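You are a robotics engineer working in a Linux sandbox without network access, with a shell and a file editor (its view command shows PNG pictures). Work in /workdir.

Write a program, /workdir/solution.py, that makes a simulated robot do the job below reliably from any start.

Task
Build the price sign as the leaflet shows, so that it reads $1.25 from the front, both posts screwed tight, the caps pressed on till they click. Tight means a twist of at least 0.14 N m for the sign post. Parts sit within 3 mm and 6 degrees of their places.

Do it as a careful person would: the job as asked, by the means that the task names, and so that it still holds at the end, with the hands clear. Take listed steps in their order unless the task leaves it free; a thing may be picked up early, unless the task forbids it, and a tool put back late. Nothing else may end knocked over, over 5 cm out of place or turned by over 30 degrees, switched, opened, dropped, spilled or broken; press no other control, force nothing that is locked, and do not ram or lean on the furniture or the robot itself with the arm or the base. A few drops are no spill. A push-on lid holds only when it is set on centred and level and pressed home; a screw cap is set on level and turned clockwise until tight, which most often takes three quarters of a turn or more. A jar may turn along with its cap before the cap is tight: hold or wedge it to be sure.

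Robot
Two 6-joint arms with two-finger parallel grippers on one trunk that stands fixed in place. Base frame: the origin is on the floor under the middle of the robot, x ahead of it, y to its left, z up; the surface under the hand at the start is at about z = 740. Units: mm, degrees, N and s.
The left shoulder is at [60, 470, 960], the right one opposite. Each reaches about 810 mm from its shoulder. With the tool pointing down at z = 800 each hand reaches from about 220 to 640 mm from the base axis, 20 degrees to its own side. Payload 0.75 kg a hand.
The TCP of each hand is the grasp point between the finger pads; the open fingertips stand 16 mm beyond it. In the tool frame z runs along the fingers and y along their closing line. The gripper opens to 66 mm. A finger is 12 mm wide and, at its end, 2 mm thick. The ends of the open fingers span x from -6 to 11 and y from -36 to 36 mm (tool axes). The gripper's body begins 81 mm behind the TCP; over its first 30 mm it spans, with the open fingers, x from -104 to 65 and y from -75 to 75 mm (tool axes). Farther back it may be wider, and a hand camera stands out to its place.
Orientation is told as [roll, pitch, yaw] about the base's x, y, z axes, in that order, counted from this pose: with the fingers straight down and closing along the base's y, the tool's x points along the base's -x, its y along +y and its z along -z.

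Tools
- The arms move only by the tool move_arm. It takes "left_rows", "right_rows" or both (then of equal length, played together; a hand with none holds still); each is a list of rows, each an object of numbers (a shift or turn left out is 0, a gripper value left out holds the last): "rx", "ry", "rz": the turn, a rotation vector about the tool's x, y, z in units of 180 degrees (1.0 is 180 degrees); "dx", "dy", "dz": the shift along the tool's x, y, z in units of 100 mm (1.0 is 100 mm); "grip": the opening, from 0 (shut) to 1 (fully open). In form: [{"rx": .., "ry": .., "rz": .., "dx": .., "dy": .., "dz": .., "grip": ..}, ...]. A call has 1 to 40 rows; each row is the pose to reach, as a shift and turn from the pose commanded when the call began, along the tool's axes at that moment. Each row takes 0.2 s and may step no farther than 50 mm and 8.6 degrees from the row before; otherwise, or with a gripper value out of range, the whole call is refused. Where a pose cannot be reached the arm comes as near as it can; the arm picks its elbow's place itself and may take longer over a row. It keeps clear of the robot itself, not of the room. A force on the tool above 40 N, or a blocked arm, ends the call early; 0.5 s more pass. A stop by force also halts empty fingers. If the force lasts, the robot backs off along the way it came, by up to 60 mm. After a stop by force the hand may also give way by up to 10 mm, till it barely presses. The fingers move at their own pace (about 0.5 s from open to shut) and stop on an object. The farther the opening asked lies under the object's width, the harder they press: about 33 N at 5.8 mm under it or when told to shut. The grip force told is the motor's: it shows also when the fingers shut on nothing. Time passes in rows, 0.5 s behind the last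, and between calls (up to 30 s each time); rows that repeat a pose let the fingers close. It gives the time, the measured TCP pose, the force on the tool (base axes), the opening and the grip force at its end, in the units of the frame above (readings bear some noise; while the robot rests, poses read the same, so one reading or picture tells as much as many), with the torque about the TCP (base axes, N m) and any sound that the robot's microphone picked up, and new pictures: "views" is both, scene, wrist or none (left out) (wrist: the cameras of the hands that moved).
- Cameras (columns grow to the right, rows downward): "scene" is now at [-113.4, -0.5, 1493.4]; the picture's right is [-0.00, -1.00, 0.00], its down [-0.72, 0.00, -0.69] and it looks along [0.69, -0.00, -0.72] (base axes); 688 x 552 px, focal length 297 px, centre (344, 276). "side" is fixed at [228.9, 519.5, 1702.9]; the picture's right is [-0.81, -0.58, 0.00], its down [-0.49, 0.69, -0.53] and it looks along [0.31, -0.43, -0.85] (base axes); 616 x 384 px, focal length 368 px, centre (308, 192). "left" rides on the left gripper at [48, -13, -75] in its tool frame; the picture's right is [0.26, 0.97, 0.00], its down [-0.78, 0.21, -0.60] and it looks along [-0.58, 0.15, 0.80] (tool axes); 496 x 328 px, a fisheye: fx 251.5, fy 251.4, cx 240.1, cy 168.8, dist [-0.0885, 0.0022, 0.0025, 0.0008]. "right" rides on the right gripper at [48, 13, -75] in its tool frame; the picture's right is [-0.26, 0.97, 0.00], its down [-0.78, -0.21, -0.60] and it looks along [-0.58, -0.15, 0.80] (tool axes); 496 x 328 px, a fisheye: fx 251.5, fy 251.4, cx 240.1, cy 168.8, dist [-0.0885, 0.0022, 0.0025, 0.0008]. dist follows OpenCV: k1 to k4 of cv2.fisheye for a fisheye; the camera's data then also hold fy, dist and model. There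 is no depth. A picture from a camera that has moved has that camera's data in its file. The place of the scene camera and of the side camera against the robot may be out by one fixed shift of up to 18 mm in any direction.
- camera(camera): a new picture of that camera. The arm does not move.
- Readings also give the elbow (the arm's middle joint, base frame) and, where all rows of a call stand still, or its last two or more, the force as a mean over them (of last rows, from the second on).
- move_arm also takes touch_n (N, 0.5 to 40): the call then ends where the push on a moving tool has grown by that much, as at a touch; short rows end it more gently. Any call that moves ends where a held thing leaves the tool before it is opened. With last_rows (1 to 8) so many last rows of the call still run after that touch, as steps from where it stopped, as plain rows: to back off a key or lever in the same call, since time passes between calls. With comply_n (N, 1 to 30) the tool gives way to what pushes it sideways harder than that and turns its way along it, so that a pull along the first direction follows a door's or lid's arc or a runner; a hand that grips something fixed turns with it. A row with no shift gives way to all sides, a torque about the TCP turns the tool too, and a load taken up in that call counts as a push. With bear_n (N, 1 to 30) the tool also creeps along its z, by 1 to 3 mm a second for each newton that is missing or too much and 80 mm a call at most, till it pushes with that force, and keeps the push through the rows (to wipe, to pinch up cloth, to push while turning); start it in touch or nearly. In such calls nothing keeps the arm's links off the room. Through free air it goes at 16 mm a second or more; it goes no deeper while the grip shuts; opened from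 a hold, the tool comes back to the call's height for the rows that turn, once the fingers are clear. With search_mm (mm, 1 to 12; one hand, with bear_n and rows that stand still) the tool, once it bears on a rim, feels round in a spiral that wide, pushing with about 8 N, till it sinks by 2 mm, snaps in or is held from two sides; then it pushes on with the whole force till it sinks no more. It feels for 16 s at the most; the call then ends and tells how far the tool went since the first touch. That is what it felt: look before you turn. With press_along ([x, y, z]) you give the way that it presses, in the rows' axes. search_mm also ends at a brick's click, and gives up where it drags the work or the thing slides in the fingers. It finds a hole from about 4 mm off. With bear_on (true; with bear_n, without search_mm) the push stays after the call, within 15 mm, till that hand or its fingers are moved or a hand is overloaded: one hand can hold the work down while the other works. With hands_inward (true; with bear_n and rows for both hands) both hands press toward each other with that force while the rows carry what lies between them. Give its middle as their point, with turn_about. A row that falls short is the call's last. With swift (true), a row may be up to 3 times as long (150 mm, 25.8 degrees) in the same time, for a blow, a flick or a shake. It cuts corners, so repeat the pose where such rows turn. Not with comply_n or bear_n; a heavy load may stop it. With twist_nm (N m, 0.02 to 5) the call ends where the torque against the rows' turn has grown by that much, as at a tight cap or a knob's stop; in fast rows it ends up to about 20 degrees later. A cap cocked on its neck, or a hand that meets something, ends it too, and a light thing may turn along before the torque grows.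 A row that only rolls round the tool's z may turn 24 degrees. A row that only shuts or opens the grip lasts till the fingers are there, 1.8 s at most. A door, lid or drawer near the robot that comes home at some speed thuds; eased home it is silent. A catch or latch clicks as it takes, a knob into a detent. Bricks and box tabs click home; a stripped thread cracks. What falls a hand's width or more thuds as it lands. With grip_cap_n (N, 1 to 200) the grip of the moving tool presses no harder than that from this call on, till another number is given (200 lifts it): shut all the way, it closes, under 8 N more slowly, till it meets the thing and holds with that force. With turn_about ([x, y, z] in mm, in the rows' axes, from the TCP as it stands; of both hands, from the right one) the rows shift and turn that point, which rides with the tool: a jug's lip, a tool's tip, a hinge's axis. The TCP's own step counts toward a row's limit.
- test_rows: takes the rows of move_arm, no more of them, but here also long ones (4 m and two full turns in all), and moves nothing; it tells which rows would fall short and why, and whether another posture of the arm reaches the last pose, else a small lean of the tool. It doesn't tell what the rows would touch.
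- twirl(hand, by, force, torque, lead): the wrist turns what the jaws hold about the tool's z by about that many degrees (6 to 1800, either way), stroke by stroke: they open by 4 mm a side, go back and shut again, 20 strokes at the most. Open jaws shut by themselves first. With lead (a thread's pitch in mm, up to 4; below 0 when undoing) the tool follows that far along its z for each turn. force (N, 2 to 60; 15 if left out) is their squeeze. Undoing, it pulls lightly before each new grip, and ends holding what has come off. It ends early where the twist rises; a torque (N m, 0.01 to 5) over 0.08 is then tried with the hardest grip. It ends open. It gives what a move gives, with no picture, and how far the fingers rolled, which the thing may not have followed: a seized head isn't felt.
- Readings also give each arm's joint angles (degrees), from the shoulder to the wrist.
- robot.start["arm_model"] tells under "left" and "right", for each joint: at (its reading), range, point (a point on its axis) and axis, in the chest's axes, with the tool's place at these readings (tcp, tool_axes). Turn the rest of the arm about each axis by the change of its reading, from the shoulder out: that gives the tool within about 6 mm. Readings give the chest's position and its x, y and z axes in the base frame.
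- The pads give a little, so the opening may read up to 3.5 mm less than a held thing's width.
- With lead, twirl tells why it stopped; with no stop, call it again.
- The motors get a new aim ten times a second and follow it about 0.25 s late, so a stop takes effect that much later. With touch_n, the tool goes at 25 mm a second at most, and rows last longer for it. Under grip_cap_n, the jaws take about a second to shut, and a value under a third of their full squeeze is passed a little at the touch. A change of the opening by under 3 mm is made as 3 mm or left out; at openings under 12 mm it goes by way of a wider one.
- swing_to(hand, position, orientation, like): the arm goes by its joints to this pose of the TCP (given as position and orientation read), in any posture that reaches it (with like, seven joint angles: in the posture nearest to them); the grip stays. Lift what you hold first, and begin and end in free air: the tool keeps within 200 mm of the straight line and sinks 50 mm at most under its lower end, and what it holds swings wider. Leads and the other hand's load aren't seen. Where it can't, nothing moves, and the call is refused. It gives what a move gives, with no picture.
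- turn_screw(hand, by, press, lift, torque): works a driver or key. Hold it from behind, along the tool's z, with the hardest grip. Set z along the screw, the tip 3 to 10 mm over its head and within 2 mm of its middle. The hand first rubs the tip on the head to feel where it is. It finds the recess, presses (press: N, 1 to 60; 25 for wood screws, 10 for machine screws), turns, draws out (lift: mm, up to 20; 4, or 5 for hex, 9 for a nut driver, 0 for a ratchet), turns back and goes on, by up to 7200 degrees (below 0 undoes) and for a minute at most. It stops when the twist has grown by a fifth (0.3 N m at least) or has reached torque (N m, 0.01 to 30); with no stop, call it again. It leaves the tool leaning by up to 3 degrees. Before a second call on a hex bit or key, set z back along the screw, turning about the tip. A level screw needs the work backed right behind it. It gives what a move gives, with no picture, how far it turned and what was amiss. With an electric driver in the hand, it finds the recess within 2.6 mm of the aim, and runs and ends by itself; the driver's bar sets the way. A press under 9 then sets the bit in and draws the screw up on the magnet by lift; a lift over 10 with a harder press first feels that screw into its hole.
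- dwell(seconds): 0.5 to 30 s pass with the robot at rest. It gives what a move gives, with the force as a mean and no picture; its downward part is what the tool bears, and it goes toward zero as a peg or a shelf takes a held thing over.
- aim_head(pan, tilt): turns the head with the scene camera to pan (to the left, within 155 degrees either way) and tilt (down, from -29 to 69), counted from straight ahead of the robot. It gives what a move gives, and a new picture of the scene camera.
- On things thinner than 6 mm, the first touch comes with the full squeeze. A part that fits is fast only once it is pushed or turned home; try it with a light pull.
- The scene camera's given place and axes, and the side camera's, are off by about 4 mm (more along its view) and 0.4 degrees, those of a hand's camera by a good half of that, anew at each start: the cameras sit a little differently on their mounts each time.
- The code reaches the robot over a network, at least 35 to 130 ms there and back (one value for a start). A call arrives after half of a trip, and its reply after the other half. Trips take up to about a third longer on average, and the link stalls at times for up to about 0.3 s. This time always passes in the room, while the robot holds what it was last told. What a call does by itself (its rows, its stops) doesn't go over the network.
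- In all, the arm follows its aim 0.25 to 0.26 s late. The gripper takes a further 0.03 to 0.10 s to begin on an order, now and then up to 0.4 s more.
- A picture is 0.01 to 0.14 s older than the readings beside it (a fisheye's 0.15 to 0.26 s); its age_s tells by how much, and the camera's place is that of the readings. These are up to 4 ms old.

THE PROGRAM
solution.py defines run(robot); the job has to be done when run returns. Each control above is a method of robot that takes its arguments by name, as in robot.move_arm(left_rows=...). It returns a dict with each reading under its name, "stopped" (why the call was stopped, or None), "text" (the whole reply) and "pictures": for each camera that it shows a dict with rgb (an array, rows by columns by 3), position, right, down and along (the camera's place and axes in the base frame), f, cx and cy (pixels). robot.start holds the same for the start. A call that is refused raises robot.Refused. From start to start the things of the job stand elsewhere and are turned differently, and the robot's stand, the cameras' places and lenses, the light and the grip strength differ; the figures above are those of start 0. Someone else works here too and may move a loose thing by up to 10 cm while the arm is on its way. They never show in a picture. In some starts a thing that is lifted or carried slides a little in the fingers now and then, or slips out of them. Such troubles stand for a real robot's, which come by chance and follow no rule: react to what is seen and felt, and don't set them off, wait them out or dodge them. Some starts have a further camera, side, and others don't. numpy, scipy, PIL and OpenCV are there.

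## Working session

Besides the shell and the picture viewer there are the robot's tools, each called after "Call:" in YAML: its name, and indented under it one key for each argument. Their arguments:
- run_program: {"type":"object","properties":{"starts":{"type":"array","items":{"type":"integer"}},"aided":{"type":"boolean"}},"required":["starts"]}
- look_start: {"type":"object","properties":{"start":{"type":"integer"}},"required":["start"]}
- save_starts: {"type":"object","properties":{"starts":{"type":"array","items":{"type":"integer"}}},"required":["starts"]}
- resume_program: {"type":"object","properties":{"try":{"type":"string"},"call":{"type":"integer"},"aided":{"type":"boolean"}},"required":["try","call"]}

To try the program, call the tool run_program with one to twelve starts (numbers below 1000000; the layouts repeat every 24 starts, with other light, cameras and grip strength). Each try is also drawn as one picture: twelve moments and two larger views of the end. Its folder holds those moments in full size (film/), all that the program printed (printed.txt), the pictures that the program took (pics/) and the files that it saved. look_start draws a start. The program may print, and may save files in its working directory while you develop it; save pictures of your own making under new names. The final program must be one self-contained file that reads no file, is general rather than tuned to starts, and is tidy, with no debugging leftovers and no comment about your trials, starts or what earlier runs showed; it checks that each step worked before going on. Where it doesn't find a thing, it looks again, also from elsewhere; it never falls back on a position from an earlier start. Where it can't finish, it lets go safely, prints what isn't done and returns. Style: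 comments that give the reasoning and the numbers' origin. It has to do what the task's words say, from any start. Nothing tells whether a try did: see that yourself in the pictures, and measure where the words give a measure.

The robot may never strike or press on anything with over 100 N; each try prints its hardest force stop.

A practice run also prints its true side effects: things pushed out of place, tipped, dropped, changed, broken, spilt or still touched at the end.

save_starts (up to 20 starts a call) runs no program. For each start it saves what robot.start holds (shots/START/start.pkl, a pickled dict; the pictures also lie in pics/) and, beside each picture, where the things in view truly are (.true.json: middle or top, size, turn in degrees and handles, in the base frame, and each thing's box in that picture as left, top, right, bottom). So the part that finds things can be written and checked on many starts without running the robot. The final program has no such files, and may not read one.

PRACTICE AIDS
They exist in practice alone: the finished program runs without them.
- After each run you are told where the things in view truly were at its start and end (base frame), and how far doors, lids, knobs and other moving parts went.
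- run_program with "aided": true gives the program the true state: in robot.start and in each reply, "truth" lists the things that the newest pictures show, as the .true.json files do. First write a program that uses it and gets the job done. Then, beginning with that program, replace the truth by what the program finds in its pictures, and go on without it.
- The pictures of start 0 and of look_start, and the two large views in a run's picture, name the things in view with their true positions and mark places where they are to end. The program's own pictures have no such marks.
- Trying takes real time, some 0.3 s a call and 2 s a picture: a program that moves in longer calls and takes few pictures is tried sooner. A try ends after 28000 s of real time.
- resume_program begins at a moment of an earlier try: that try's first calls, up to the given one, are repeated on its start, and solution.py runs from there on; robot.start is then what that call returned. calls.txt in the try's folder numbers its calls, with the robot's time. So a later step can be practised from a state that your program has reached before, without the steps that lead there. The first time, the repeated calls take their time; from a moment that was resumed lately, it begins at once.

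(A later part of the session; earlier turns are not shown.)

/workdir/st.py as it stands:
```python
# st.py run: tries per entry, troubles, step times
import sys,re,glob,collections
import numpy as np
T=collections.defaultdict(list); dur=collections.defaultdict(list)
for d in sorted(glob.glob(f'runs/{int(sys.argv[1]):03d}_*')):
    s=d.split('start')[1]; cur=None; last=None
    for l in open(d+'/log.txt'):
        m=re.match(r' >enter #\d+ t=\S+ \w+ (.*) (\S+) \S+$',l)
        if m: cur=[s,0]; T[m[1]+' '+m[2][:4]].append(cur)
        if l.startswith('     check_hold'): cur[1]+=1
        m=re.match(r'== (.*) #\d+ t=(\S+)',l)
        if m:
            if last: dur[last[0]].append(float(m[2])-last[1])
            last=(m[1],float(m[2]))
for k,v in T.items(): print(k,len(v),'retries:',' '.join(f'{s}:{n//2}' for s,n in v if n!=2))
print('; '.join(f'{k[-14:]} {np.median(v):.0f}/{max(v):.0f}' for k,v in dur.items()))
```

Call:
run_program:
  starts: [72,73,74,75,76,77,78,79,80,81,82,83]
  aided: true

```text
start 72: the program ran to its end; ended at 1151 s after 785 calls; force stops 0; side effects: none; picture: runs/021_start72/film.png
truly, at the start (base frame, mm): sign base middle [586.0, 107.0, 755.0], turned -66.0 degrees; tile rail middle [343.0, 66.0, 750.0], turned 88.0 degrees; five tile middle [588.0, -112.0, 780.0], turned -90.0 degrees; dollar tile middle [588.0, -216.0, 780.0], turned -90.0 degrees; point tile middle [588.0, -268.0, 780.0], turned -90.0 degrees; two tile middle [653.0, -138.0, 812.0], turned -90.0 degrees; one tile middle [653.0, -242.0, 812.0], turned -90.0 degrees; grooved rail middle [499.0, -236.0, 751.0], turned -95.0 degrees; red header card middle [660.0, 370.0, 786.0], turned -90.0 degrees; white foot card middle [616.0,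 370.0, 767.0], turned -90.0 degrees; sign post middle [408.0, 303.0, 813.0], turned 87.0 degrees; sign post middle [424.0, 236.0, 813.0], turned 82.0 degrees; post cap middle [432.0, 460.0, 751.0], turned 56.0 degrees; post cap middle [532.0, 443.0, 751.0], turned -45.0 degrees; three tile middle [588.0, -164.0, 780.0], turned -90.0 degrees; seven tile middle [653.0, -190.0, 812.0], turned -90.0 degrees
truly, at the end (base frame, mm): sign base middle [355.0, 130.0, 755.0], turned -21.0 degrees; tile rail middle [357.0, 136.0, 806.0], turned 159.0 degrees; five tile middle [426.0, 109.0, 838.0], turned -21.0 degrees; dollar tile middle [288.0, 162.0, 838.0], turned -21.0 degrees; point tile middle [357.0, 136.0, 838.0], turned -21.0 degrees; two tile middle [388.0, 124.0, 838.0], turned -21.0 degrees; one tile middle [326.0, 148.0, 838.0], turned -21.0 degrees; grooved rail middle [357.0, 137.0, 880.0], turned 159.0 degrees; red header card middle [358.0, 137.0, 921.0], turned -21.0 degrees; white foot card middle [344.0, 99.0, 767.0], turned -21.0 degrees; sign post middle [253.0, 177.0, 829.0], turned 157.0 degrees; sign post middle [462.0, 96.0, 829.0], turned -168.0 degrees; post cap middle [462.0, 96.0, 903.0], turned 7.0 degrees; post cap middle [253.0, 177.0, 903.0], turned -96.0 degrees; divider middle [513.0, -465.0, 773.0], turned 0.0 degrees; divider middle [513.0, -505.0, 773.0], turned 0.0 degrees
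t=1150.7 setting the header upright: the header card is not where it was

start 73: the program ran to its end; ended at 1344 s after 852 calls; force stops 0; side effects: none; picture: runs/021_start73/film.png
truly, at the start (base frame, mm): sign base middle [616.0, 59.0, 755.0], turned -105.0 degrees; tile rail middle [317.0, -144.0, 750.0], turned 94.0 degrees; five tile middle [588.0, -162.0, 780.0], turned -90.0 degrees; dollar tile middle [588.0, -266.0, 780.0], turned -90.0 degrees; point tile middle [588.0, -318.0, 780.0], turned -90.0 degrees; two tile middle [653.0, -188.0, 812.0], turned -90.0 degrees; one tile middle [653.0, -292.0, 812.0], turned -90.0 degrees; grooved rail middle [432.0, -286.0, 751.0], turned -101.0 degrees; red header card middle [660.0, 320.0, 786.0], turned -90.0 degrees; white foot card middle [616.0, 320.0, 767.0], turned -90.0 degrees; sign post middle [493.0, 161.0, 813.0], turned 108.0 degrees; sign post middle [374.0, 307.0, 813.0], turned 69.0 degrees; post cap middle [406.0, 364.0, 751.0], turned 60.0 degrees; post cap middle [468.0, 394.0, 751.0], turned 18.0 degrees; divider middle [513.0, -635.0, 773.0], turned 0.0 degrees; divider middle [513.0, -595.0, 773.0], turned 0.0 degrees
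truly, at the end (base frame, mm): sign base middle [353.0, 116.0, 755.0], turned -28.0 degrees; tile rail middle [356.0, 123.0, 806.0], turned -27.0 degrees; five tile middle [422.0, 89.0, 838.0], turned -27.0 degrees; dollar tile middle [291.0, 157.0, 838.0], turned -27.0 degrees; point tile middle [356.0, 123.0, 838.0], turned -27.0 degrees; two tile middle [386.0, 108.0, 838.0], turned -27.0 degrees; one tile middle [327.0, 138.0, 838.0], turned -28.0 degrees; grooved rail middle [357.0, 122.0, 880.0], turned 152.0 degrees; red header card middle [357.0, 121.0, 921.0], turned -28.0 degrees; white foot card middle [339.0, 87.0, 767.0], turned -28.0 degrees; sign post middle [258.0, 175.0, 829.0], turned -118.0 degrees; sign post middle [456.0, 71.0, 829.0], turned -139.0 degrees; post cap middle [456.0, 71.0, 903.0], turned -72.0 degrees; post cap middle [258.0, 175.0, 903.0], turned -39.0 degrees; divider middle [513.0, -515.0, 773.0], turned 0.0 degrees; divider middle [513.0, -555.0, 773.0], turned 0.0 degrees
t=1343.5

start 74: the program ran to its end; ended at 1278 s after 879 calls; force stops 0; side effects: none; picture: runs/021_start74/film.png
truly, at the start (base frame, mm): sign base middle [494.0, 33.0, 755.0], turned 108.0 degrees; tile rail middle [512.0, -294.0, 750.0], turned 79.0 degrees; five tile middle [588.0, -162.0, 780.0], turned -90.0 degrees; dollar tile middle [588.0, -266.0, 780.0], turned -90.0 degrees; point tile middle [588.0, -318.0, 780.0], turned -90.0 degrees; two tile middle [653.0, -188.0, 812.0], turned -90.0 degrees; one tile middle [653.0, -292.0, 812.0], turned -90.0 degrees; grooved rail middle [320.0, -207.0, 751.0], turned -64.0 degrees; red header card middle [660.0, 320.0, 786.0], turned -90.0 degrees; white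 foot card middle [616.0, 320.0, 767.0], turned -90.0 degrees; sign post middle [379.0, 220.0, 813.0], turned 115.0 degrees; sign post middle [520.0, 215.0, 813.0], turned 78.0 degrees; post cap middle [509.0, 312.0, 751.0], turned -102.0 degrees; post cap middle [499.0, 412.0, 751.0], turned 70.0 degrees; divider middle [513.0, -635.0, 773.0], turned 0.0 degrees; divider middle [513.0, -595.0, 773.0], turned 0.0 degrees
truly, at the end (base frame, mm): sign base middle [344.0, 106.0, 755.0], turned -19.0 degrees; tile rail middle [346.0, 113.0, 806.0], turned -19.0 degrees; five tile middle [415.0, 88.0, 838.0], turned -19.0 degrees; dollar tile middle [276.0, 137.0, 838.0], turned -19.0 degrees; point tile middle [346.0, 113.0, 838.0], turned -19.0 degrees; two tile middle [377.0, 102.0, 838.0], turned -19.0 degrees; one tile middle [314.0, 124.0, 838.0], turned -19.0 degrees; grooved rail middle [346.0, 113.0, 880.0], turned 161.0 degrees; red header card middle [345.0, 112.0, 921.0], turned -19.0 degrees; white foot card middle [334.0, 75.0, 767.0], turned -19.0 degrees; sign post middle [452.0, 76.0, 829.0], turned -99.0 degrees; sign post middle [241.0, 150.0, 829.0], turned -156.0 degrees; post cap middle [452.0, 76.0, 903.0], turned -120.0 degrees; post cap middle [241.0, 150.0, 903.0], turned 18.0 degrees; divider middle [513.0, -515.0, 773.0], turned 0.0 degrees; divider middle [513.0, -555.0, 773.0], turned 0.0 degrees
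t=1278.4 bringing the grooved rail within reach: the grooved rail is not where it was

start 75: the program ran to its end; ended at 1169 s after 815 calls; force stops 0; side effects: none; picture: runs/021_start75/film.png
truly, at the start (base frame, mm): sign base middle [571.0, 64.0, 755.0], turned 73.0 degrees; tile rail middle [338.0, -89.0, 750.0], turned 103.0 degrees; five tile middle [588.0, -162.0, 780.0], turned -90.0 degrees; dollar tile middle [588.0, -266.0, 780.0], turned -90.0 degrees; point tile middle [588.0, -318.0, 780.0], turned -90.0 degrees; two tile middle [653.0, -188.0, 812.0], turned -90.0 degrees; one tile middle [653.0, -292.0, 812.0], turned -90.0 degrees; grooved rail middle [435.0, -165.0, 751.0], turned -88.0 degrees; red header card middle [660.0, 320.0, 786.0], turned -90.0 degrees; white foot card middle [616.0, 320.0, 767.0], turned -90.0 degrees; sign post middle [580.0, 288.0, 813.0], turned 58.0 degrees; sign post middle [577.0, 350.0, 813.0], turned 68.0 degrees; post cap middle [466.0, 349.0, 751.0], turned -140.0 degrees; post cap middle [542.0, 495.0, 751.0], turned 93.0 degrees; divider middle [513.0, -635.0, 773.0], turned 0.0 degrees; slotted shelf base middle [565.0, -810.0, 748.0], turned -90.0 degrees
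truly, at the end (base frame, mm): sign base middle [354.0, 122.0, 755.0], turned -24.0 degrees; tile rail middle [356.0, 128.0, 806.0], turned 156.0 degrees; five tile middle [424.0, 98.0, 838.0], turned -24.0 degrees; dollar tile middle [289.0, 158.0, 838.0], turned -24.0 degrees; point tile middle [356.0, 128.0, 838.0], turned -24.0 degrees; two tile middle [386.0, 115.0, 838.0], turned -24.0 degrees; one tile middle [326.0, 141.0, 838.0], turned -24.0 degrees; grooved rail middle [357.0, 128.0, 880.0], turned 156.0 degrees; red header card middle [357.0, 128.0, 921.0], turned -24.0 degrees; white foot card middle [341.0, 92.0, 767.0], turned -24.0 degrees; sign post middle [459.0, 84.0, 829.0], turned -128.0 degrees; sign post middle [254.0, 174.0, 829.0], turned 169.0 degrees; post cap middle [459.0, 84.0, 903.0], turned -134.0 degrees; post cap middle [254.0, 174.0, 903.0], turned 40.0 degrees; divider middle [513.0, -515.0, 773.0], turned 0.0 degrees; divider middle [513.0, -555.0, 773.0], turned 0.0 degrees
t=1169.4

start 76: the program ran to its end; ended at 1240 s after 885 calls; force stops 0; side effects: none; picture: runs/021_start76/film.png
truly, at the start (base frame, mm): sign base middle [579.0, 113.0, 755.0], turned -13.0 degrees; tile rail middle [381.0, 118.0, 750.0], turned 97.0 degrees; five tile middle [588.0, -162.0, 780.0], turned -90.0 degrees; dollar tile middle [588.0, -266.0, 780.0], turned -90.0 degrees; point tile middle [588.0, -318.0, 780.0], turned -90.0 degrees; two tile middle [653.0, -188.0, 812.0], turned -90.0 degrees; one tile middle [653.0, -292.0, 812.0], turned -90.0 degrees; grooved rail middle [367.0, -316.0, 751.0], turned -122.0 degrees; red header card middle [660.0, 320.0, 786.0], turned -90.0 degrees; white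 foot card middle [616.0, 320.0, 767.0], turned -90.0 degrees; sign post middle [521.0, 245.0, 813.0], turned 110.0 degrees; sign post middle [468.0, 251.0, 813.0], turned 111.0 degrees; post cap middle [526.0, 291.0, 751.0], turned 115.0 degrees; post cap middle [519.0, 351.0, 751.0], turned 98.0 degrees; divider middle [513.0, -635.0, 773.0], turned 0.0 degrees; divider middle [513.0, -595.0, 773.0], turned 0.0 degrees
truly, at the end (base frame, mm): sign base middle [365.0, 138.0, 755.0], turned -29.0 degrees; tile rail middle [368.0, 145.0, 806.0], turned 151.0 degrees; five tile middle [432.0, 108.0, 838.0], turned -29.0 degrees; dollar tile middle [303.0, 181.0, 838.0], turned -29.0 degrees; point tile middle [368.0, 144.0, 838.0], turned -29.0 degrees; two tile middle [396.0, 129.0, 838.0], turned -29.0 degrees; one tile middle [339.0, 161.0, 838.0], turned -29.0 degrees; grooved rail middle [368.0, 144.0, 880.0], turned 151.0 degrees; red header card middle [369.0, 144.0, 921.0], turned -29.0 degrees; white foot card middle [349.0, 109.0, 767.0], turned -29.0 degrees; sign post middle [271.0, 199.0, 829.0], turned -121.0 degrees; sign post middle [466.0, 89.0, 829.0], turned 144.0 degrees; post cap middle [466.0, 89.0, 903.0], turned 117.0 degrees; post cap middle [271.0, 199.0, 903.0], turned 39.0 degrees; divider middle [513.0, -515.0, 773.0], turned 0.0 degrees; divider middle [513.0, -555.0, 773.0], turned 0.0 degrees
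t=1239.5 bringing the base within reach: the base is not where it was

start 77: the program ran to its end; ended at 1225 s after 803 calls; force stops 0; side effects: none; picture: runs/021_start77/film.png
truly, at the start (base frame, mm): sign base middle [355.0, 120.0, 755.0], turned 75.0 degrees; tile rail middle [473.0, -226.0, 750.0], turned -96.0 degrees; five tile middle [588.0, -162.0, 780.0], turned -90.0 degrees; dollar tile middle [588.0, -266.0, 780.0], turned -90.0 degrees; point tile middle [588.0, -318.0, 780.0], turned -90.0 degrees; two tile middle [653.0, -188.0, 812.0], turned -90.0 degrees; one tile middle [653.0, -292.0, 812.0], turned -90.0 degrees; grooved rail middle [355.0, -161.0, 751.0], turned -58.0 degrees; red header card middle [660.0, 320.0, 786.0], turned -90.0 degrees; white foot card middle [616.0, 320.0, 767.0], turned -90.0 degrees; sign post middle [508.0, 223.0, 813.0], turned 93.0 degrees; sign post middle [382.0, 321.0, 813.0], turned 122.0 degrees; post cap middle [449.0, 378.0, 751.0], turned -173.0 degrees; post cap middle [558.0, 441.0, 751.0], turned 121.0 degrees; divider middle [513.0, -635.0, 773.0], turned 0.0 degrees; divider middle [513.0, -595.0, 773.0], turned 0.0 degrees
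truly, at the end (base frame, mm): sign base middle [334.0, 112.0, 755.0], turned -31.0 degrees; tile rail middle [337.0, 118.0, 806.0], turned -31.0 degrees; five tile middle [400.0, 80.0, 838.0], turned -31.0 degrees; dollar tile middle [273.0, 156.0, 838.0], turned -31.0 degrees; point tile middle [337.0, 118.0, 838.0], turned -31.0 degrees; two tile middle [365.0, 101.0, 838.0], turned -31.0 degrees; one tile middle [308.0, 135.0, 838.0], turned -30.0 degrees; grooved rail middle [337.0, 118.0, 880.0], turned 149.0 degrees; red header card middle [337.0, 117.0, 921.0], turned -31.0 degrees; white foot card middle [317.0, 84.0, 767.0], turned -31.0 degrees; sign post middle [434.0, 61.0, 829.0], turned -124.0 degrees; sign post middle [241.0, 176.0, 829.0], turned -109.0 degrees; post cap middle [434.0, 61.0, 903.0], turned 157.0 degrees; post cap middle [241.0, 176.0, 903.0], turned 60.0 degrees; divider middle [513.0, -515.0, 773.0], turned 0.0 degrees; divider middle [513.0, -555.0, 773.0], turned 0.0 degrees
t=1225.0

start 78: the program ran to its end; ended at 1082 s after 734 calls; force stops 0; side effects: none; picture: runs/021_start78/film.png
truly, at the start (base frame, mm): sign base middle [402.0, 177.0, 755.0], turned -27.0 degrees; tile rail middle [375.0, -10.0, 750.0], turned -9.0 degrees; five tile middle [588.0, -62.0, 780.0], turned -90.0 degrees; dollar tile middle [588.0, -166.0, 780.0], turned -90.0 degrees; point tile middle [588.0, -218.0, 780.0], turned -90.0 degrees; two tile middle [653.0, -88.0, 812.0], turned -90.0 degrees; one tile middle [653.0, -192.0, 812.0], turned -90.0 degrees; grooved rail middle [636.0, 137.0, 751.0], turned -88.0 degrees; red header card middle [660.0, 420.0, 786.0], turned -90.0 degrees; white foot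 card middle [616.0, 420.0, 767.0], turned -90.0 degrees; sign post middle [558.0, 341.0, 813.0], turned 103.0 degrees; sign post middle [460.0, 410.0, 813.0], turned 124.0 degrees; post cap middle [360.0, 371.0, 751.0], turned 77.0 degrees; post cap middle [482.0, 539.0, 751.0], turned 49.0 degrees; divider middle [513.0, -535.0, 773.0], turned 0.0 degrees; divider middle [513.0, -495.0, 773.0], turned 0.0 degrees
truly, at the end (base frame, mm): sign base middle [353.0, 128.0, 755.0], turned -25.0 degrees; tile rail middle [355.0, 134.0, 806.0], turned -25.0 degrees; five tile middle [423.0, 103.0, 838.0], turned -25.0 degrees; dollar tile middle [288.0, 165.0, 838.0], turned -25.0 degrees; point tile middle [355.0, 134.0, 838.0], turned -25.0 degrees; two tile middle [385.0, 120.0, 838.0], turned -25.0 degrees; one tile middle [325.0, 148.0, 838.0], turned -24.0 degrees; grooved rail middle [355.0, 135.0, 880.0], turned -25.0 degrees; red header card middle [355.0, 134.0, 921.0], turned -25.0 degrees; white foot card middle [339.0, 99.0, 767.0], turned -25.0 degrees; sign post middle [457.0, 88.0, 829.0], turned -137.0 degrees; sign post middle [254.0, 182.0, 829.0], turned -130.0 degrees; post cap middle [457.0, 88.0, 903.0], turned 82.0 degrees; post cap middle [254.0, 182.0, 903.0], turned -5.0 degrees; divider middle [513.0, -415.0, 773.0], turned 0.0 degrees; divider middle [513.0, -455.0, 773.0], turned 0.0 degrees
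t=1081.8

start 79: the program ran to its end; ended at 1321 s after 822 calls; force stops 0; side effects: none; picture: runs/021_start79/film.png
truly, at the start (base frame, mm): sign base middle [482.0, 86.0, 755.0], turned 41.0 degrees; tile rail middle [495.0, -221.0, 750.0], turned -73.0 degrees; five tile middle [588.0, -162.0, 780.0], turned -90.0 degrees; dollar tile middle [588.0, -266.0, 780.0], turned -90.0 degrees; point tile middle [588.0, -318.0, 780.0], turned -90.0 degrees; two tile middle [653.0, -188.0, 812.0], turned -90.0 degrees; one tile middle [653.0, -292.0, 812.0], turned -90.0 degrees; grooved rail middle [352.0, -173.0, 751.0], turned 110.0 degrees; red header card middle [660.0, 320.0, 786.0], turned -90.0 degrees; white foot card middle [616.0, 320.0, 767.0], turned -90.0 degrees; sign post middle [555.0, 256.0, 813.0], turned 82.0 degrees; sign post middle [491.0, 286.0, 813.0], turned 61.0 degrees; post cap middle [552.0, 401.0, 751.0], turned -69.0 degrees; post cap middle [530.0, 462.0, 751.0], turned 153.0 degrees; divider middle [513.0, -635.0, 773.0], turned 0.0 degrees; divider middle [513.0, -595.0, 773.0], turned 0.0 degrees
truly, at the end (base frame, mm): sign base middle [356.0, 113.0, 755.0], turned -24.0 degrees; tile rail middle [359.0, 120.0, 806.0], turned -23.0 degrees; five tile middle [428.0, 91.0, 838.0], turned -23.0 degrees; dollar tile middle [291.0, 149.0, 838.0], turned -23.0 degrees; point tile middle [359.0, 120.0, 838.0], turned -22.0 degrees; two tile middle [389.0, 107.0, 838.0], turned -23.0 degrees; one tile middle [329.0, 133.0, 838.0], turned -23.0 degrees; grooved rail middle [360.0, 120.0, 880.0], turned -24.0 degrees; red header card middle [360.0, 121.0, 921.0], turned -23.0 degrees; white foot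 card middle [343.0, 83.0, 767.0], turned -24.0 degrees; sign post middle [257.0, 165.0, 829.0], turned -144.0 degrees; sign post middle [462.0, 75.0, 829.0], turned 149.0 degrees; post cap middle [462.0, 75.0, 903.0], turned 117.0 degrees; post cap middle [257.0, 165.0, 903.0], turned 99.0 degrees; divider middle [513.0, -515.0, 773.0], turned 0.0 degrees; divider middle [513.0, -555.0, 773.0], turned 0.0 degrees
t=1321.3

start 80: the program ran to its end; ended at 1568 s after 1013 calls; force stops 0; side effects: none; picture: runs/021_start80/film.png
truly, at the start (base frame, mm): sign base middle [476.0, 70.0, 755.0], turned 166.0 degrees; tile rail middle [377.0, -228.0, 750.0], turned -104.0 degrees; five tile middle [588.0, -162.0, 780.0], turned -90.0 degrees; dollar tile middle [588.0, -266.0, 780.0], turned -90.0 degrees; point tile middle [588.0, -318.0, 780.0], turned -90.0 degrees; two tile middle [653.0, -188.0, 812.0], turned -90.0 degrees; one tile middle [653.0, -292.0, 812.0], turned -90.0 degrees; grooved rail middle [456.0, -73.0, 751.0], turned 0.0 degrees; red header card middle [660.0, 320.0, 786.0], turned -90.0 degrees; white foot card middle [616.0, 320.0, 767.0], turned -90.0 degrees; sign post middle [567.0, 294.0, 813.0], turned 112.0 degrees; sign post middle [503.0, 254.0, 813.0], turned 79.0 degrees; post cap middle [374.0, 243.0, 751.0], turned 81.0 degrees; post cap middle [450.0, 463.0, 751.0], turned 124.0 degrees; divider middle [513.0, -635.0, 773.0], turned 0.0 degrees; divider middle [513.0, -595.0, 773.0], turned 0.0 degrees
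truly, at the end (base frame, mm): sign base middle [351.0, 143.0, 755.0], turned -25.0 degrees; tile rail middle [353.0, 149.0, 806.0], turned -25.0 degrees; five tile middle [421.0, 118.0, 838.0], turned -25.0 degrees; dollar tile middle [286.0, 180.0, 838.0], turned -25.0 degrees; point tile middle [353.0, 149.0, 838.0], turned -24.0 degrees; two tile middle [384.0, 135.0, 838.0], turned -25.0 degrees; one tile middle [323.0, 163.0, 838.0], turned -25.0 degrees; grooved rail middle [354.0, 150.0, 880.0], turned -25.0 degrees; red header card middle [354.0, 149.0, 921.0], turned -25.0 degrees; white foot card middle [336.0, 114.0, 767.0], turned -25.0 degrees; sign post middle [252.0, 197.0, 829.0], turned -116.0 degrees; sign post middle [455.0, 103.0, 829.0], turned 104.0 degrees; post cap middle [455.0, 103.0, 903.0], turned -36.0 degrees; post cap middle [252.0, 197.0, 903.0], turned 67.0 degrees; divider middle [513.0, -515.0, 773.0], turned 0.0 degrees; divider middle [513.0, -555.0, 773.0], turned 0.0 degrees
t=1568.3

start 81: the program ran to its end; ended at 1414 s after 962 calls; force stops 0; side effects: none; picture: runs/021_start81/film.png
truly, at the start (base frame, mm): sign base middle [355.0, 28.0, 755.0], turned -82.0 degrees; tile rail middle [507.0, 61.0, 750.0], turned 101.0 degrees; five tile middle [588.0, -162.0, 780.0], turned -90.0 degrees; dollar tile middle [588.0, -266.0, 780.0], turned -90.0 degrees; point tile middle [588.0, -318.0, 780.0], turned -90.0 degrees; two tile middle [653.0, -188.0, 812.0], turned -90.0 degrees; one tile middle [653.0, -292.0, 812.0], turned -90.0 degrees; grooved rail middle [417.0, -326.0, 751.0], turned 7.0 degrees; red header card middle [660.0, 320.0, 786.0], turned -90.0 degrees; white foot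 card middle [616.0, 320.0, 767.0], turned -90.0 degrees; sign post middle [586.0, 112.0, 813.0], turned 80.0 degrees; sign post middle [487.0, 324.0, 813.0], turned 91.0 degrees; post cap middle [561.0, 298.0, 751.0], turned 54.0 degrees; post cap middle [437.0, 474.0, 751.0], turned -50.0 degrees; divider middle [513.0, -635.0, 773.0], turned 0.0 degrees; divider middle [513.0, -595.0, 773.0], turned 0.0 degrees
truly, at the end (base frame, mm): sign base middle [341.0, 118.0, 755.0], turned -28.0 degrees; tile rail middle [344.0, 125.0, 806.0], turned 152.0 degrees; five tile middle [409.0, 90.0, 838.0], turned -29.0 degrees; dollar tile middle [279.0, 160.0, 838.0], turned -28.0 degrees; point tile middle [344.0, 125.0, 838.0], turned -28.0 degrees; two tile middle [373.0, 110.0, 838.0], turned -28.0 degrees; one tile middle [315.0, 141.0, 838.0], turned -28.0 degrees; grooved rail middle [345.0, 125.0, 880.0], turned -28.0 degrees; red header card middle [346.0, 125.0, 921.0], turned -28.0 degrees; white foot card middle [325.0, 90.0, 767.0], turned -28.0 degrees; sign post middle [443.0, 72.0, 829.0], turned -79.0 degrees; sign post middle [246.0, 178.0, 829.0], turned -138.0 degrees; post cap middle [443.0, 72.0, 903.0], turned 55.0 degrees; post cap middle [246.0, 178.0, 903.0], turned -109.0 degrees; divider middle [513.0, -515.0, 773.0], turned 0.0 degrees; divider middle [513.0, -555.0, 773.0], turned 0.0 degrees
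t=1413.7 setting the header upright: the header card is not where it was

start 82: the program ran to its end; ended at 1194 s after 805 calls; force stops 0; side effects: none; picture: runs/021_start82/film.png
truly, at the start (base frame, mm): sign base middle [427.0, 147.0, 755.0], turned 3.0 degrees; tile rail middle [381.0, -97.0, 750.0], turned 134.0 degrees; five tile middle [588.0, -112.0, 780.0], turned -90.0 degrees; dollar tile middle [588.0, -216.0, 780.0], turned -90.0 degrees; point tile middle [588.0, -268.0, 780.0], turned -90.0 degrees; two tile middle [653.0, -138.0, 812.0], turned -90.0 degrees; one tile middle [653.0, -242.0, 812.0], turned -90.0 degrees; grooved rail middle [512.0, -204.0, 751.0], turned -92.0 degrees; red header card middle [660.0, 370.0, 786.0], turned -90.0 degrees; white foot card middle [616.0, 370.0, 767.0], turned -90.0 degrees; sign post middle [427.0, 318.0, 813.0], turned 126.0 degrees; sign post middle [350.0, 290.0, 813.0], turned 97.0 degrees; post cap middle [471.0, 385.0, 751.0], turned 94.0 degrees; post cap middle [443.0, 469.0, 751.0], turned 173.0 degrees; divider middle [513.0, -585.0, 773.0], turned 0.0 degrees; divider middle [513.0, -545.0, 773.0], turned 0.0 degrees
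truly, at the end (base frame, mm): sign base middle [341.0, 112.0, 755.0], turned -13.0 degrees; tile rail middle [342.0, 119.0, 806.0], turned 167.0 degrees; five tile middle [415.0, 102.0, 838.0], turned -13.0 degrees; dollar tile middle [270.0, 136.0, 838.0], turned -13.0 degrees; point tile middle [342.0, 118.0, 838.0], turned -13.0 degrees; two tile middle [374.0, 111.0, 838.0], turned -13.0 degrees; one tile middle [310.0, 126.0, 838.0], turned -13.0 degrees; grooved rail middle [343.0, 119.0, 880.0], turned 167.0 degrees; red header card middle [343.0, 121.0, 921.0], turned -13.0 degrees; white foot card middle [616.0, 370.0, 767.0], turned -90.0 degrees; sign post middle [234.0, 144.0, 829.0], turned -110.0 degrees; sign post middle [452.0, 94.0, 829.0], turned -117.0 degrees; post cap middle [452.0, 94.0, 903.0], turned 51.0 degrees; post cap middle [234.0, 144.0, 903.0], turned 99.0 degrees; divider middle [513.0, -465.0, 773.0], turned 0.0 degrees; divider middle [513.0, -505.0, 773.0], turned 0.0 degrees
t=1194.2 setting the header upright: the header card is not where it was; setting the header upright: the header card is not where it was; setting the header upright: the header card is not where it was; setting the header upright: the header card is not where it was; FAILED setting the header upright; the foot card: no grip on the foot card suits; the foot card: no grip on the foot card suits; the foot card: no grip on the foot card suits; the foot card: no grip on the foot card suits; FAILED the foot card; a last look at the header: the header card is not where it was; a last look at the header: the header card is not where it was; a last look at the header: the header card is not where it was; a last look at the header: the header card is not where it was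; FAILED a last look at the header

start 83: the program ran to its end; ended at 1270 s after 844 calls; force stops 0; side effects: none; picture: runs/021_start83/film.png
truly, at the start (base frame, mm): sign base middle [467.0, 108.0, 755.0], turned 177.0 degrees; tile rail middle [603.0, -18.0, 750.0], turned 11.0 degrees; five tile middle [588.0, -112.0, 780.0], turned -90.0 degrees; dollar tile middle [588.0, -216.0, 780.0], turned -90.0 degrees; point tile middle [588.0, -268.0, 780.0], turned -90.0 degrees; two tile middle [653.0, -138.0, 812.0], turned -90.0 degrees; one tile middle [653.0, -242.0, 812.0], turned -90.0 degrees; grooved rail middle [410.0, -189.0, 751.0], turned 91.0 degrees; red header card middle [660.0, 370.0, 786.0], turned -90.0 degrees; white foot card middle [616.0, 370.0, 767.0], turned -90.0 degrees; sign post middle [545.0, 226.0, 813.0], turned 118.0 degrees; sign post middle [412.0, 275.0, 813.0], turned 104.0 degrees; post cap middle [462.0, 454.0, 751.0], turned 118.0 degrees; post cap middle [496.0, 536.0, 751.0], turned -140.0 degrees; three tile middle [588.0, -164.0, 780.0], turned -90.0 degrees; seven tile middle [653.0, -190.0, 812.0], turned -90.0 degrees
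truly, at the end (base frame, mm): sign base middle [351.0, 127.0, 755.0], turned -26.0 degrees; tile rail middle [354.0, 134.0, 806.0], turned 154.0 degrees; five tile middle [420.0, 102.0, 838.0], turned -26.0 degrees; dollar tile middle [287.0, 166.0, 838.0], turned -25.0 degrees; point tile middle [354.0, 134.0, 838.0], turned -26.0 degrees; two tile middle [383.0, 120.0, 838.0], turned -26.0 degrees; one tile middle [324.0, 148.0, 838.0], turned -25.0 degrees; grooved rail middle [354.0, 134.0, 880.0], turned -26.0 degrees; red header card middle [354.0, 134.0, 921.0], turned -26.0 degrees; white foot card middle [336.0, 98.0, 767.0], turned -26.0 degrees; sign post middle [253.0, 183.0, 829.0], turned -107.0 degrees; sign post middle [455.0, 85.0, 829.0], turned -112.0 degrees; post cap middle [455.0, 85.0, 903.0], turned 92.0 degrees; post cap middle [253.0, 183.0, 903.0], turned 159.0 degrees; divider middle [513.0, -465.0, 773.0], turned 0.0 degrees; divider middle [513.0, -505.0, 773.0], turned 0.0 degrees
t=1270.0 bringing the base within reach: the base is not where it was
```

```bash
cd /workdir; python st.py 021; grep -H '^!!' runs/021_*/log.txt | cut -c10-190
```

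```text
post 13.8 24 retries: 72:1 74:2 75:2 75:1 78:1 80:1 82:1
tile rail 106. 12 retries: 82:2
tile rail 74.0 12 retries: 82:1
tile 14.0 48 retries: 72:1 73:2 73:1 74:1 75:1 76:1 76:2 76:5 77:2 79:1 79:1 79:5 80:1 80:2 81:1 81:1 81:15 83:1 83:2 83:1
point tile 14.0 12 retries: 72:1 74:2 75:1 76:1 79:1 81:2 83:1
grooved rail 32.0 12 retries: 73:1 74:2 80:4 82:2
cap 10.0 24 retries: 72:2 74:4 75:1 76:2 77:2 78:2 79:2 80:4 80:1 81:2 83:2
header card 11.0 12 retries: 74:2 75:2 76:1 78:2 82:1
foot card 11.0 11 retries: 72:2 75:1 76:1 77:2 78:2 80:1 81:2
ding the parts 40/63; e within reach 119/206; the right post 156/220;  the left post 150/208; the right post 26/31;  the left post 27/28; the tile rail 92/153; l within reach 39/55; the tile '$' 58/80; the tile '1' 58/73; the tile '.' 55/74; the tile '2' 51/59; the tile '5' 48/165; e grooved rail 67/80; the right cap 58/84; the left cap 51/59; he header card 62/74; header upright 16/52; the foot card 57/63;  at the header 5/37
start72/log.txt:!! #730 t=1075.4 setting the header upright: the header card is not where it was @ right_header close_in confirm
start74/log.txt:!! #406 t=643.1 bringing the grooved rail within reach: the grooved rail is not where it was @ gather_rail relocate take close_in confirm
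start76/log.txt:!! #60 t=86.2 bringing the base within reach: the base is not where it was @ <lambda> place_base pull confirm
start81/log.txt:!! #905 t=1329.6 setting the header upright: the header card is not where it was @ right_header close_in confirm
start82/log.txt:!! #730 t=1113.1 setting the header upright: the header card is not where it was @ right_header close_in confirm
start82/log.txt:!! #740 t=1124.4 setting the header upright: the header card is not where it was @ right_header close_in confirm
start82/log.txt:!! #749 t=1133.9 setting the header upright: the header card is not where it was @ right_header close_in confirm
start82/log.txt:!! #761 t=1146.6 setting the header upright: the header card is not where it was @ right_header close_in confirm
start82/log.txt:!! #761 t=1146.6 the foot card: no grip on the foot card suits @ slot_foot_card fetch_for fetch
start82/log.txt:!! #765 t=1150.1 the foot card: no grip on the foot card suits @ slot_foot_card fetch_for fetch
start82/log.txt:!! #768 t=1151.9 the foot card: no grip on the foot card suits @ slot_foot_card fetch_for fetch
start82/log.txt:!! #771 t=1153.7 the foot card: no grip on the foot card suits @ slot_foot_card fetch_for fetch
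start82/log.txt:!! #777 t=1161.7 a last look at the header: the header card is not where it was @ right_header close_in confirm
start82/log.txt:!! #786 t=1171.3 a last look at the header: the header card is not where it was @ right_header close_in confirm
start82/log.txt:!! #795 t=1180.8 a last look at the header: the header card is not where it was @ right_header close_in confirm
start82/log.txt:!! #804 t=1190.5 a last look at the header: the header card is not where it was @ right_header close_in confirm
start83/log.txt:!! #116 t=179.4 bringing the base within reach: the base is not where it was @ <lambda> place_base pull confirm
```

```bash
cd /workdir && for s in 82 72 81; do echo "=== $s"; sed -n '/^== the header card/,/^== the foot card/p' runs/021_start$s/log.txt | grep -v "end " | cut -c1-230 | sed -n '/>enter/,$p' | head -34; done
```

```text
=== 82
 >enter #696 t=1073.8 left header card 11.0 6
    look #698 l: base 1.00/92 d0.8, head* 1.00/38 d1.7, Trail 1.00/14 d0.3, Grail 0.93/53 d0.5
    look #699 r: head* 0.93/149 d2.1, Trail 0.71/83 d0.2, Grail 0.73/263 d0.1, tile 0.98/29 d0.1, tile 1.00/26 d0.1, tile 0.71/27 d0.2, pt 0.96/29 d0.0, cap 0.96/27 d0.1, cap 0.96/25 d0.1, post 0.73/35 d0.1, tile 0.68/27 d0.1, pos
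     check_hold #699 [0.56 0.14 15.02 0.64 0.27 0.15] sd [0.22 0.29 0.23] F [-0.1, -0.9, 3.9] w 2.7
     slide #700 [-0.49 0.30 18.69 -0.18 0.29 -0.40] sd  F [6.2, -9.2, 0.0] w 2.7
    look #702 l: base 1.00/85 d0.4, head* 1.00/37 d0.6, Trail 0.96/47 d0.2, Grail 0.82/52 d0.9
    look #703 r: head* 0.90/144 d0.8, Trail 0.74/79 d0.1, Grail 0.73/289 d0.3, tile 0.98/30 d0.1, tile 0.71/27 d0.1, tile 0.96/24 d0.1, pt 1.00/27 d0.0, cap 0.93/29 d0.1, cap 0.95/21 d0.1, post 0.73/36 d0.1, tile 0.65/24 d0.1, pos
     check_hold #703 [-0.45 0.26 18.49 0.08 0.27 -0.49] sd [0.22 0.28 0.21] F [5.5, -8.4, 0.5] w 2.7
     slide #704 [0.20 0.45 12.65 -0.04 0.06 0.05] sd  F [0.4, -0.6, 3.8] w 2.7
     slide #705 [0.51 -0.01 3.90 -0.14 0.05 -0.09] sd  F [1.2, -0.1, 3.8] w 2.7
    look #707 l: base 1.00/94 d0.2, head* 1.00/37 d1.2, Trail 1.00/42 d0.4, Grail 0.93/52 d1.1
    look #708 r: head* 0.92/117 d1.6, Trail 0.78/88 d0.1, tile 0.98/26 d0.1, tile 1.00/25 d0.0, pt 0.95/28 d0.1, cap 0.93/30 d0.1, cap 1.00/26 d0.1, post 0.81/20 d0.1, post 0.73/37 d0.0, Grail 0.62/205 d0.4, tile 0.57/24 d0.1, til
     check_hold #708 [0.55 -0.31 4.59 0.37 -0.03 -0.01] sd [0.33 0.30 0.24] F [0.5, -0.9, 3.0] w 2.7
 >relax #709 t=1084.1 ('left', array([  55.43,   10.77,   96.81,  -10.33,   60.06, -130.24]), 'F', [2.7, -3.1, 2.3], 'T', [0.2, 0.08, 0.03], 'w', 2.7)
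    look #719 l: base 0.98/142 d0.6, head 0.96/123 d3.0, Trail 1.00/33 d0.3, Grail 0.70/81 d0.4, cap 0.96/25 d0.6
    look #720 r: head 0.89/94 d2.7, Trail 0.73/85 d0.1, tile 0.93/26 d0.1, tile 1.00/24 d0.2, pt 1.00/30 d0.1, cap 0.89/27 d0.3, cap 1.00/27 d0.1, post 0.76/36 d0.1, Grail 0.68/211 d0.3, tile 0.64/27 d0.2, tile 0.75/28 d0.2, post 
 <is_home #720 t=1094.7 ('header card', np.True_, '[0.34 -0.01 0.02 0.46 -0.77 -0.08]', 'est [345.5 112.2 920.9] true@720 [343.0, 121.0, 921.0] yaw -13.0 tilt 2')
== setting the header upright #720 t=1094.7 cpu=195
 >peer #720 t=1094.7 [345.73 112.48 920.42]
    look #723 l: base 0.95/61 d6.5, tile 0.81/15 d0.2, tile 0.71/20 d0.5, pt 0.85/20 d0.1, head 0.83/109 d1.9, Trail 0.18/140 d0.5, Grail 0.13/147 d0.4, tile 0.28/19 d0.7, tile 0.57/15 d0.3, cap 0.18/11 d0.3, post 0.29/41 d0.4
    look #727 l: base 1.00/65 d2.5, Trail 0.84/115 d0.6, cap 0.72/25 d0.4, head 0.55/111 d1.1, Grail 0.35/203 d0.6
    look #730 l: base 1.00/65 d0.3, Trail 0.78/98 d0.1, head 0.22/112 d0.7, Grail 0.67/80 d1.1, cap 0.67/21 d0.2
!! #730 t=1113.1 setting the header upright: the header card is not where it was @ right_header close_in confirm
 >get_clear #730 t=1113.1 []
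    look #733 l: base 1.00/61 d0.5, Trail 0.76/95 d0.0, head 0.62/112 d0.3, Grail 0.41/130 d0.4, cap 0.29/14 d1.0
    look #734 r: 
 >peer #734 t=1116.6 [343.55 105.03 918.95]
    look #737 l: base 0.99/133 d1.2, Grail 0.81/166 d0.5, cap 0.94/36 d0.3, cap 1.00/11 d0.3, post 0.85/39 d0.2, post 0.83/18 d0.3, head 0.67/112 d1.8, Trail 0.69/169 d0.1
    look #740 l: base 1.00/56 d0.6, Trail 0.77/109 d0.6, Grail 0.76/108 d0.4, post 0.95/20 d0.3, head 0.11/103 d0.2, cap 0.57/21 d0.1
!! #740 t=1124.4 setting the header upright: the header card is not where it was @ right_header close_in confirm
 >get_clear #740 t=1124.4 []
    look #742 l: base 1.00/56 d0.2, Trail 0.77/104 d0.2, Grail 0.79/111 d0.3, post 0.82/22 d0.1, head 0.42/102 d0.3, cap 0.59/19 d0.0
    look #743 r: 
 >peer #743 t=1125.8 [342.79 102.45 918.07]
=== 72
 >enter #704 t=1042.7 left header card 11.0 6
    look #706 l: base 0.99/95 d0.7, head* 1.00/39 d3.3, Grail 0.76/51 d0.0
    look #707 r: head* 0.99/159 d3.0, Trail 0.96/25 d0.2, Grail 0.73/321 d0.3, tile 1.00/26 d0.0, tile 0.94/21 d0.0, tile 0.98/18 d0.1, pt 1.00/16 d0.0, cap 0.97/36 d0.0, cap 0.96/27 d0.1, post 0.87/30 d0.0, tile 0.68/19 d0.0
     check_hold #707 [0.53 -0.10 17.78 -0.14 -0.03 0.06] sd [0.20 0.27 0.17] F [0.4, -1.5, 3.9] w 2.9
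     slide #708 [1.69 -0.01 16.50 -0.24 -0.23 0.06] sd  F [3.0, -3.8, 2.6] w 2.9
     slide #709 [0.60 -0.02 3.96 0.08 -0.11 0.06] sd  F [0.2, -1.0, 4.1] w 2.9
    look #711 l: base 1.00/101 d0.3, head* 0.96/39 d1.7, Grail 0.92/53 d0.6
    look #712 r: head* 0.98/128 d2.0, Trail 0.99/23 d0.1, Grail 0.79/237 d0.3, tile 1.00/28 d0.0, tile 0.92/18 d0.1, tile 0.99/19 d0.1, tile 0.86/20 d0.0, pt 1.00/20 d0.0, cap 0.97/38 d0.1, cap 0.86/28 d0.3, post 0.88/31 d0.0, pos
     check_hold #712 [0.57 0.19 3.90 0.53 -0.17 -0.02] sd [0.20 0.27 0.18] F [0.0, -0.5, 3.5] w 2.9
 >relax #713 t=1050.5 ('left', array([  51.91,   11.63,   93.51,   -8.72,   65.78, -147.49]), 'F', [1.3, -3.3, 1.9], 'T', [0.29, 0.17, -0.03], 'w', 2.9)
    look #722 l: base 1.00/136 d0.7, head 0.96/121 d6.0, Grail 0.87/144 d0.1, cap 0.83/29 d0.2
    look #723 r: head 1.00/122 d6.2, Trail 0.90/28 d0.1, Grail 0.80/239 d0.5, tile 1.00/28 d0.1, tile 0.79/20 d0.0, tile 0.99/23 d0.1, tile 0.86/21 d0.0, pt 0.99/21 d0.0, cap 0.97/39 d0.0, cap 0.84/31 d0.2, post 0.91/34 d0.0, post
 <is_home #723 t=1060.0 ('header card', np.True_, '[0.62 0.67 0.43 -0.86 0.03 0.03]', 'est [362.1 135.9 921.3] true@723 [358.0, 137.0, 921.0] yaw -21.0 tilt 0')
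== setting the header upright #723 t=1060.0 cpu=165
 >peer #723 t=1060.0 [361.01 135.   920.39]
    look #726 l: base 0.90/62 d7.1, stand 0.73/28 d5.2, tile 0.83/18 d0.3, pt 0.82/17 d0.4, head 0.52/151 d1.5, Trail 0.15/157 d0.3, Grail 0.00/133 d4.0, tile 0.72/18 d0.1, tile 0.51/21 d0.5, cap 0.18/25 d0.7, post 0.44/41 d0.9
    look #730 l: base 1.00/78 d2.1, Trail 0.88/77 d0.4, head 0.25/112 d0.7, Grail 0.19/179 d0.7, cap 0.61/23 d0.2
!! #730 t=1075.4 setting the header upright: the header card is not where it was @ right_header close_in confirm
 >get_clear #730 t=1075.4 []
    look #732 l: base 1.00/78 d0.2, Trail 0.87/78 d0.2, head 0.27/111 d0.1, Grail 0.19/179 d0.5, cap 0.61/23 d0.1
    look #733 r: 
 >peer #733 t=1076.9 [361.54 132.52 920.52]
    look #736 l: base 0.95/131 d1.4, head 0.95/154 d1.1, Trail 0.75/172 d0.2, Grail 0.73/183 d0.5, tile 0.78/16 d0.0, cap 1.00/14 d0.1, cap 0.91/33 d0.5, post 0.79/36 d0.3, post 0.86/21 d0.2, tile 0.71/16 d0.0, pt 0.64/14 d0.0
== the foot card #736 t=1080.8 cpu=168
=== 81
 >enter #875 t=1289.9 left header card 11.0 6
    look #877 l: base 1.00/71 d0.8, stand 1.00/82 d0.3, head* 1.00/47 d1.2, Grail 0.93/56 d0.3, foot 1.00/43 d0.1
    look #878 r: head* 0.88/159 d1.6, Trail 0.88/20 d0.1, Grail 0.77/296 d0.2, tile 0.95/22 d0.0, tile 0.94/29 d0.0, tile 0.73/23 d0.0, pt 0.70/26 d0.1, cap 0.88/25 d0.2, cap 0.94/34 d0.1, post 0.89/24 d0.1, tile 0.64/21 d0.1, pos
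     check_hold #878 [-0.81 -0.81 15.90 0.36 0.36 0.00] sd [0.19 0.24 0.20] F [0.9, -0.3, 3.2] w 2.9
     slide #879 [-0.21 -1.22 15.91 0.09 -0.16 -0.08] sd  F [6.1, -10.0, 0.4] w 2.9
     slide #880 [0.31 0.18 2.82 0.27 0.15 -0.15] sd  F [-0.6, -1.4, 3.7] w 2.9
    look #882 l: base 0.97/71 d0.6, stand 1.00/74 d0.0, head* 1.00/47 d0.9, Grail 0.76/56 d0.3, foot 0.99/25 d0.1
    look #883 r: head* 0.93/127 d1.2, Trail 0.93/19 d0.1, Grail 0.73/233 d0.2, tile 0.95/21 d0.0, tile 0.97/28 d0.0, tile 0.72/26 d0.0, cap 0.77/26 d0.2, cap 0.94/34 d0.0, post 0.85/25 d0.0, tile 0.56/20 d0.2, pt 0.61/24 d0.1, pos
     check_hold #883 [0.11 0.48 2.65 0.42 0.04 -0.16] sd [0.20 0.23 0.20] F [1.1, -1.8, 3.2] w 2.9
 >relax #884 t=1298.5 ('left', array([  55.45,    4.07,  109.8 ,  -19.19,   42.29, -139.91]), 'F', [3.2, -5.6, 4.2], 'T', [0.39, 0.29, 0.0], 'w', 2.9)
    look #894 l: base 0.98/141 d0.6, head 0.95/134 d4.3, Trail 0.84/54 d0.1, foot 1.00/31 d0.5, cap 0.89/24 d0.2, Grail 0.69/109 d0.5
    look #895 r: head 0.96/128 d5.0, Trail 0.94/20 d0.2, Grail 0.73/227 d0.6, tile 1.00/24 d0.2, tile 0.92/28 d0.1, tile 0.70/25 d0.0, cap 0.73/28 d0.1, cap 0.94/33 d0.1, post 0.79/27 d0.2, post 0.91/24 d0.0, tile 0.59/22 d0.3, pt
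 <is_home #895 t=1309.1 ('header card', np.True_, '[0.75 -0.03 1.02 -0.04 0.02 0.24]', 'est [344.1 120.  922.6] true@895 [346.0, 125.0, 921.0] yaw -28.0 tilt 1')
== setting the header upright #895 t=1309.1 cpu=242
 >peer #895 t=1309.1 [343.46 120.32 921.08]
    look #898 l: base 0.95/65 d7.0, tile 0.85/18 d0.2, stand 1.00/55 d7.5, head 0.53/128 d1.2, Trail 0.14/154 d0.5, Grail 0.12/149 d0.7, foot 1.00/17 d0.0, tile 0.10/24 d0.8, tile 0.26/21 d0.5, pt 0.63/19 d0.4, cap 0.35/27 d0.8, p
    look #902 l: base 0.97/76 d2.5, Trail 0.79/116 d0.7, cap 0.71/21 d0.4, head 0.46/111 d1.0, Grail 0.12/177 d0.2
    look #905 l: base 1.00/67 d0.3, Trail 0.78/93 d0.4, cap 0.71/24 d0.3, head 0.27/115 d0.9, Grail 0.68/80 d0.2
!! #905 t=1329.6 setting the header upright: the header card is not where it was @ right_header close_in confirm
 >get_clear #905 t=1329.6 []
    look #908 l: base 1.00/64 d0.2, Trail 0.77/93 d0.1, head 0.64/111 d0.3, Grail 0.24/139 d0.5, cap 0.34/13 d0.1
    look #909 r: 
 >peer #909 t=1333.3 [341.13 114.48 920.08]
    look #912 l: base 0.95/137 d0.9, head 0.94/166 d0.9, Trail 0.79/178 d0.4, Grail 0.78/183 d0.6, tile 0.89/15 d0.1, cap 0.97/30 d0.2, cap 1.00/11 d0.1, post 0.86/39 d0.2, post 0.95/23 d0.1, tile 0.52/18 d0.0, tile 0.61/16 d0.1, 
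== the foot card #912 t=1337.4 cpu=247
```

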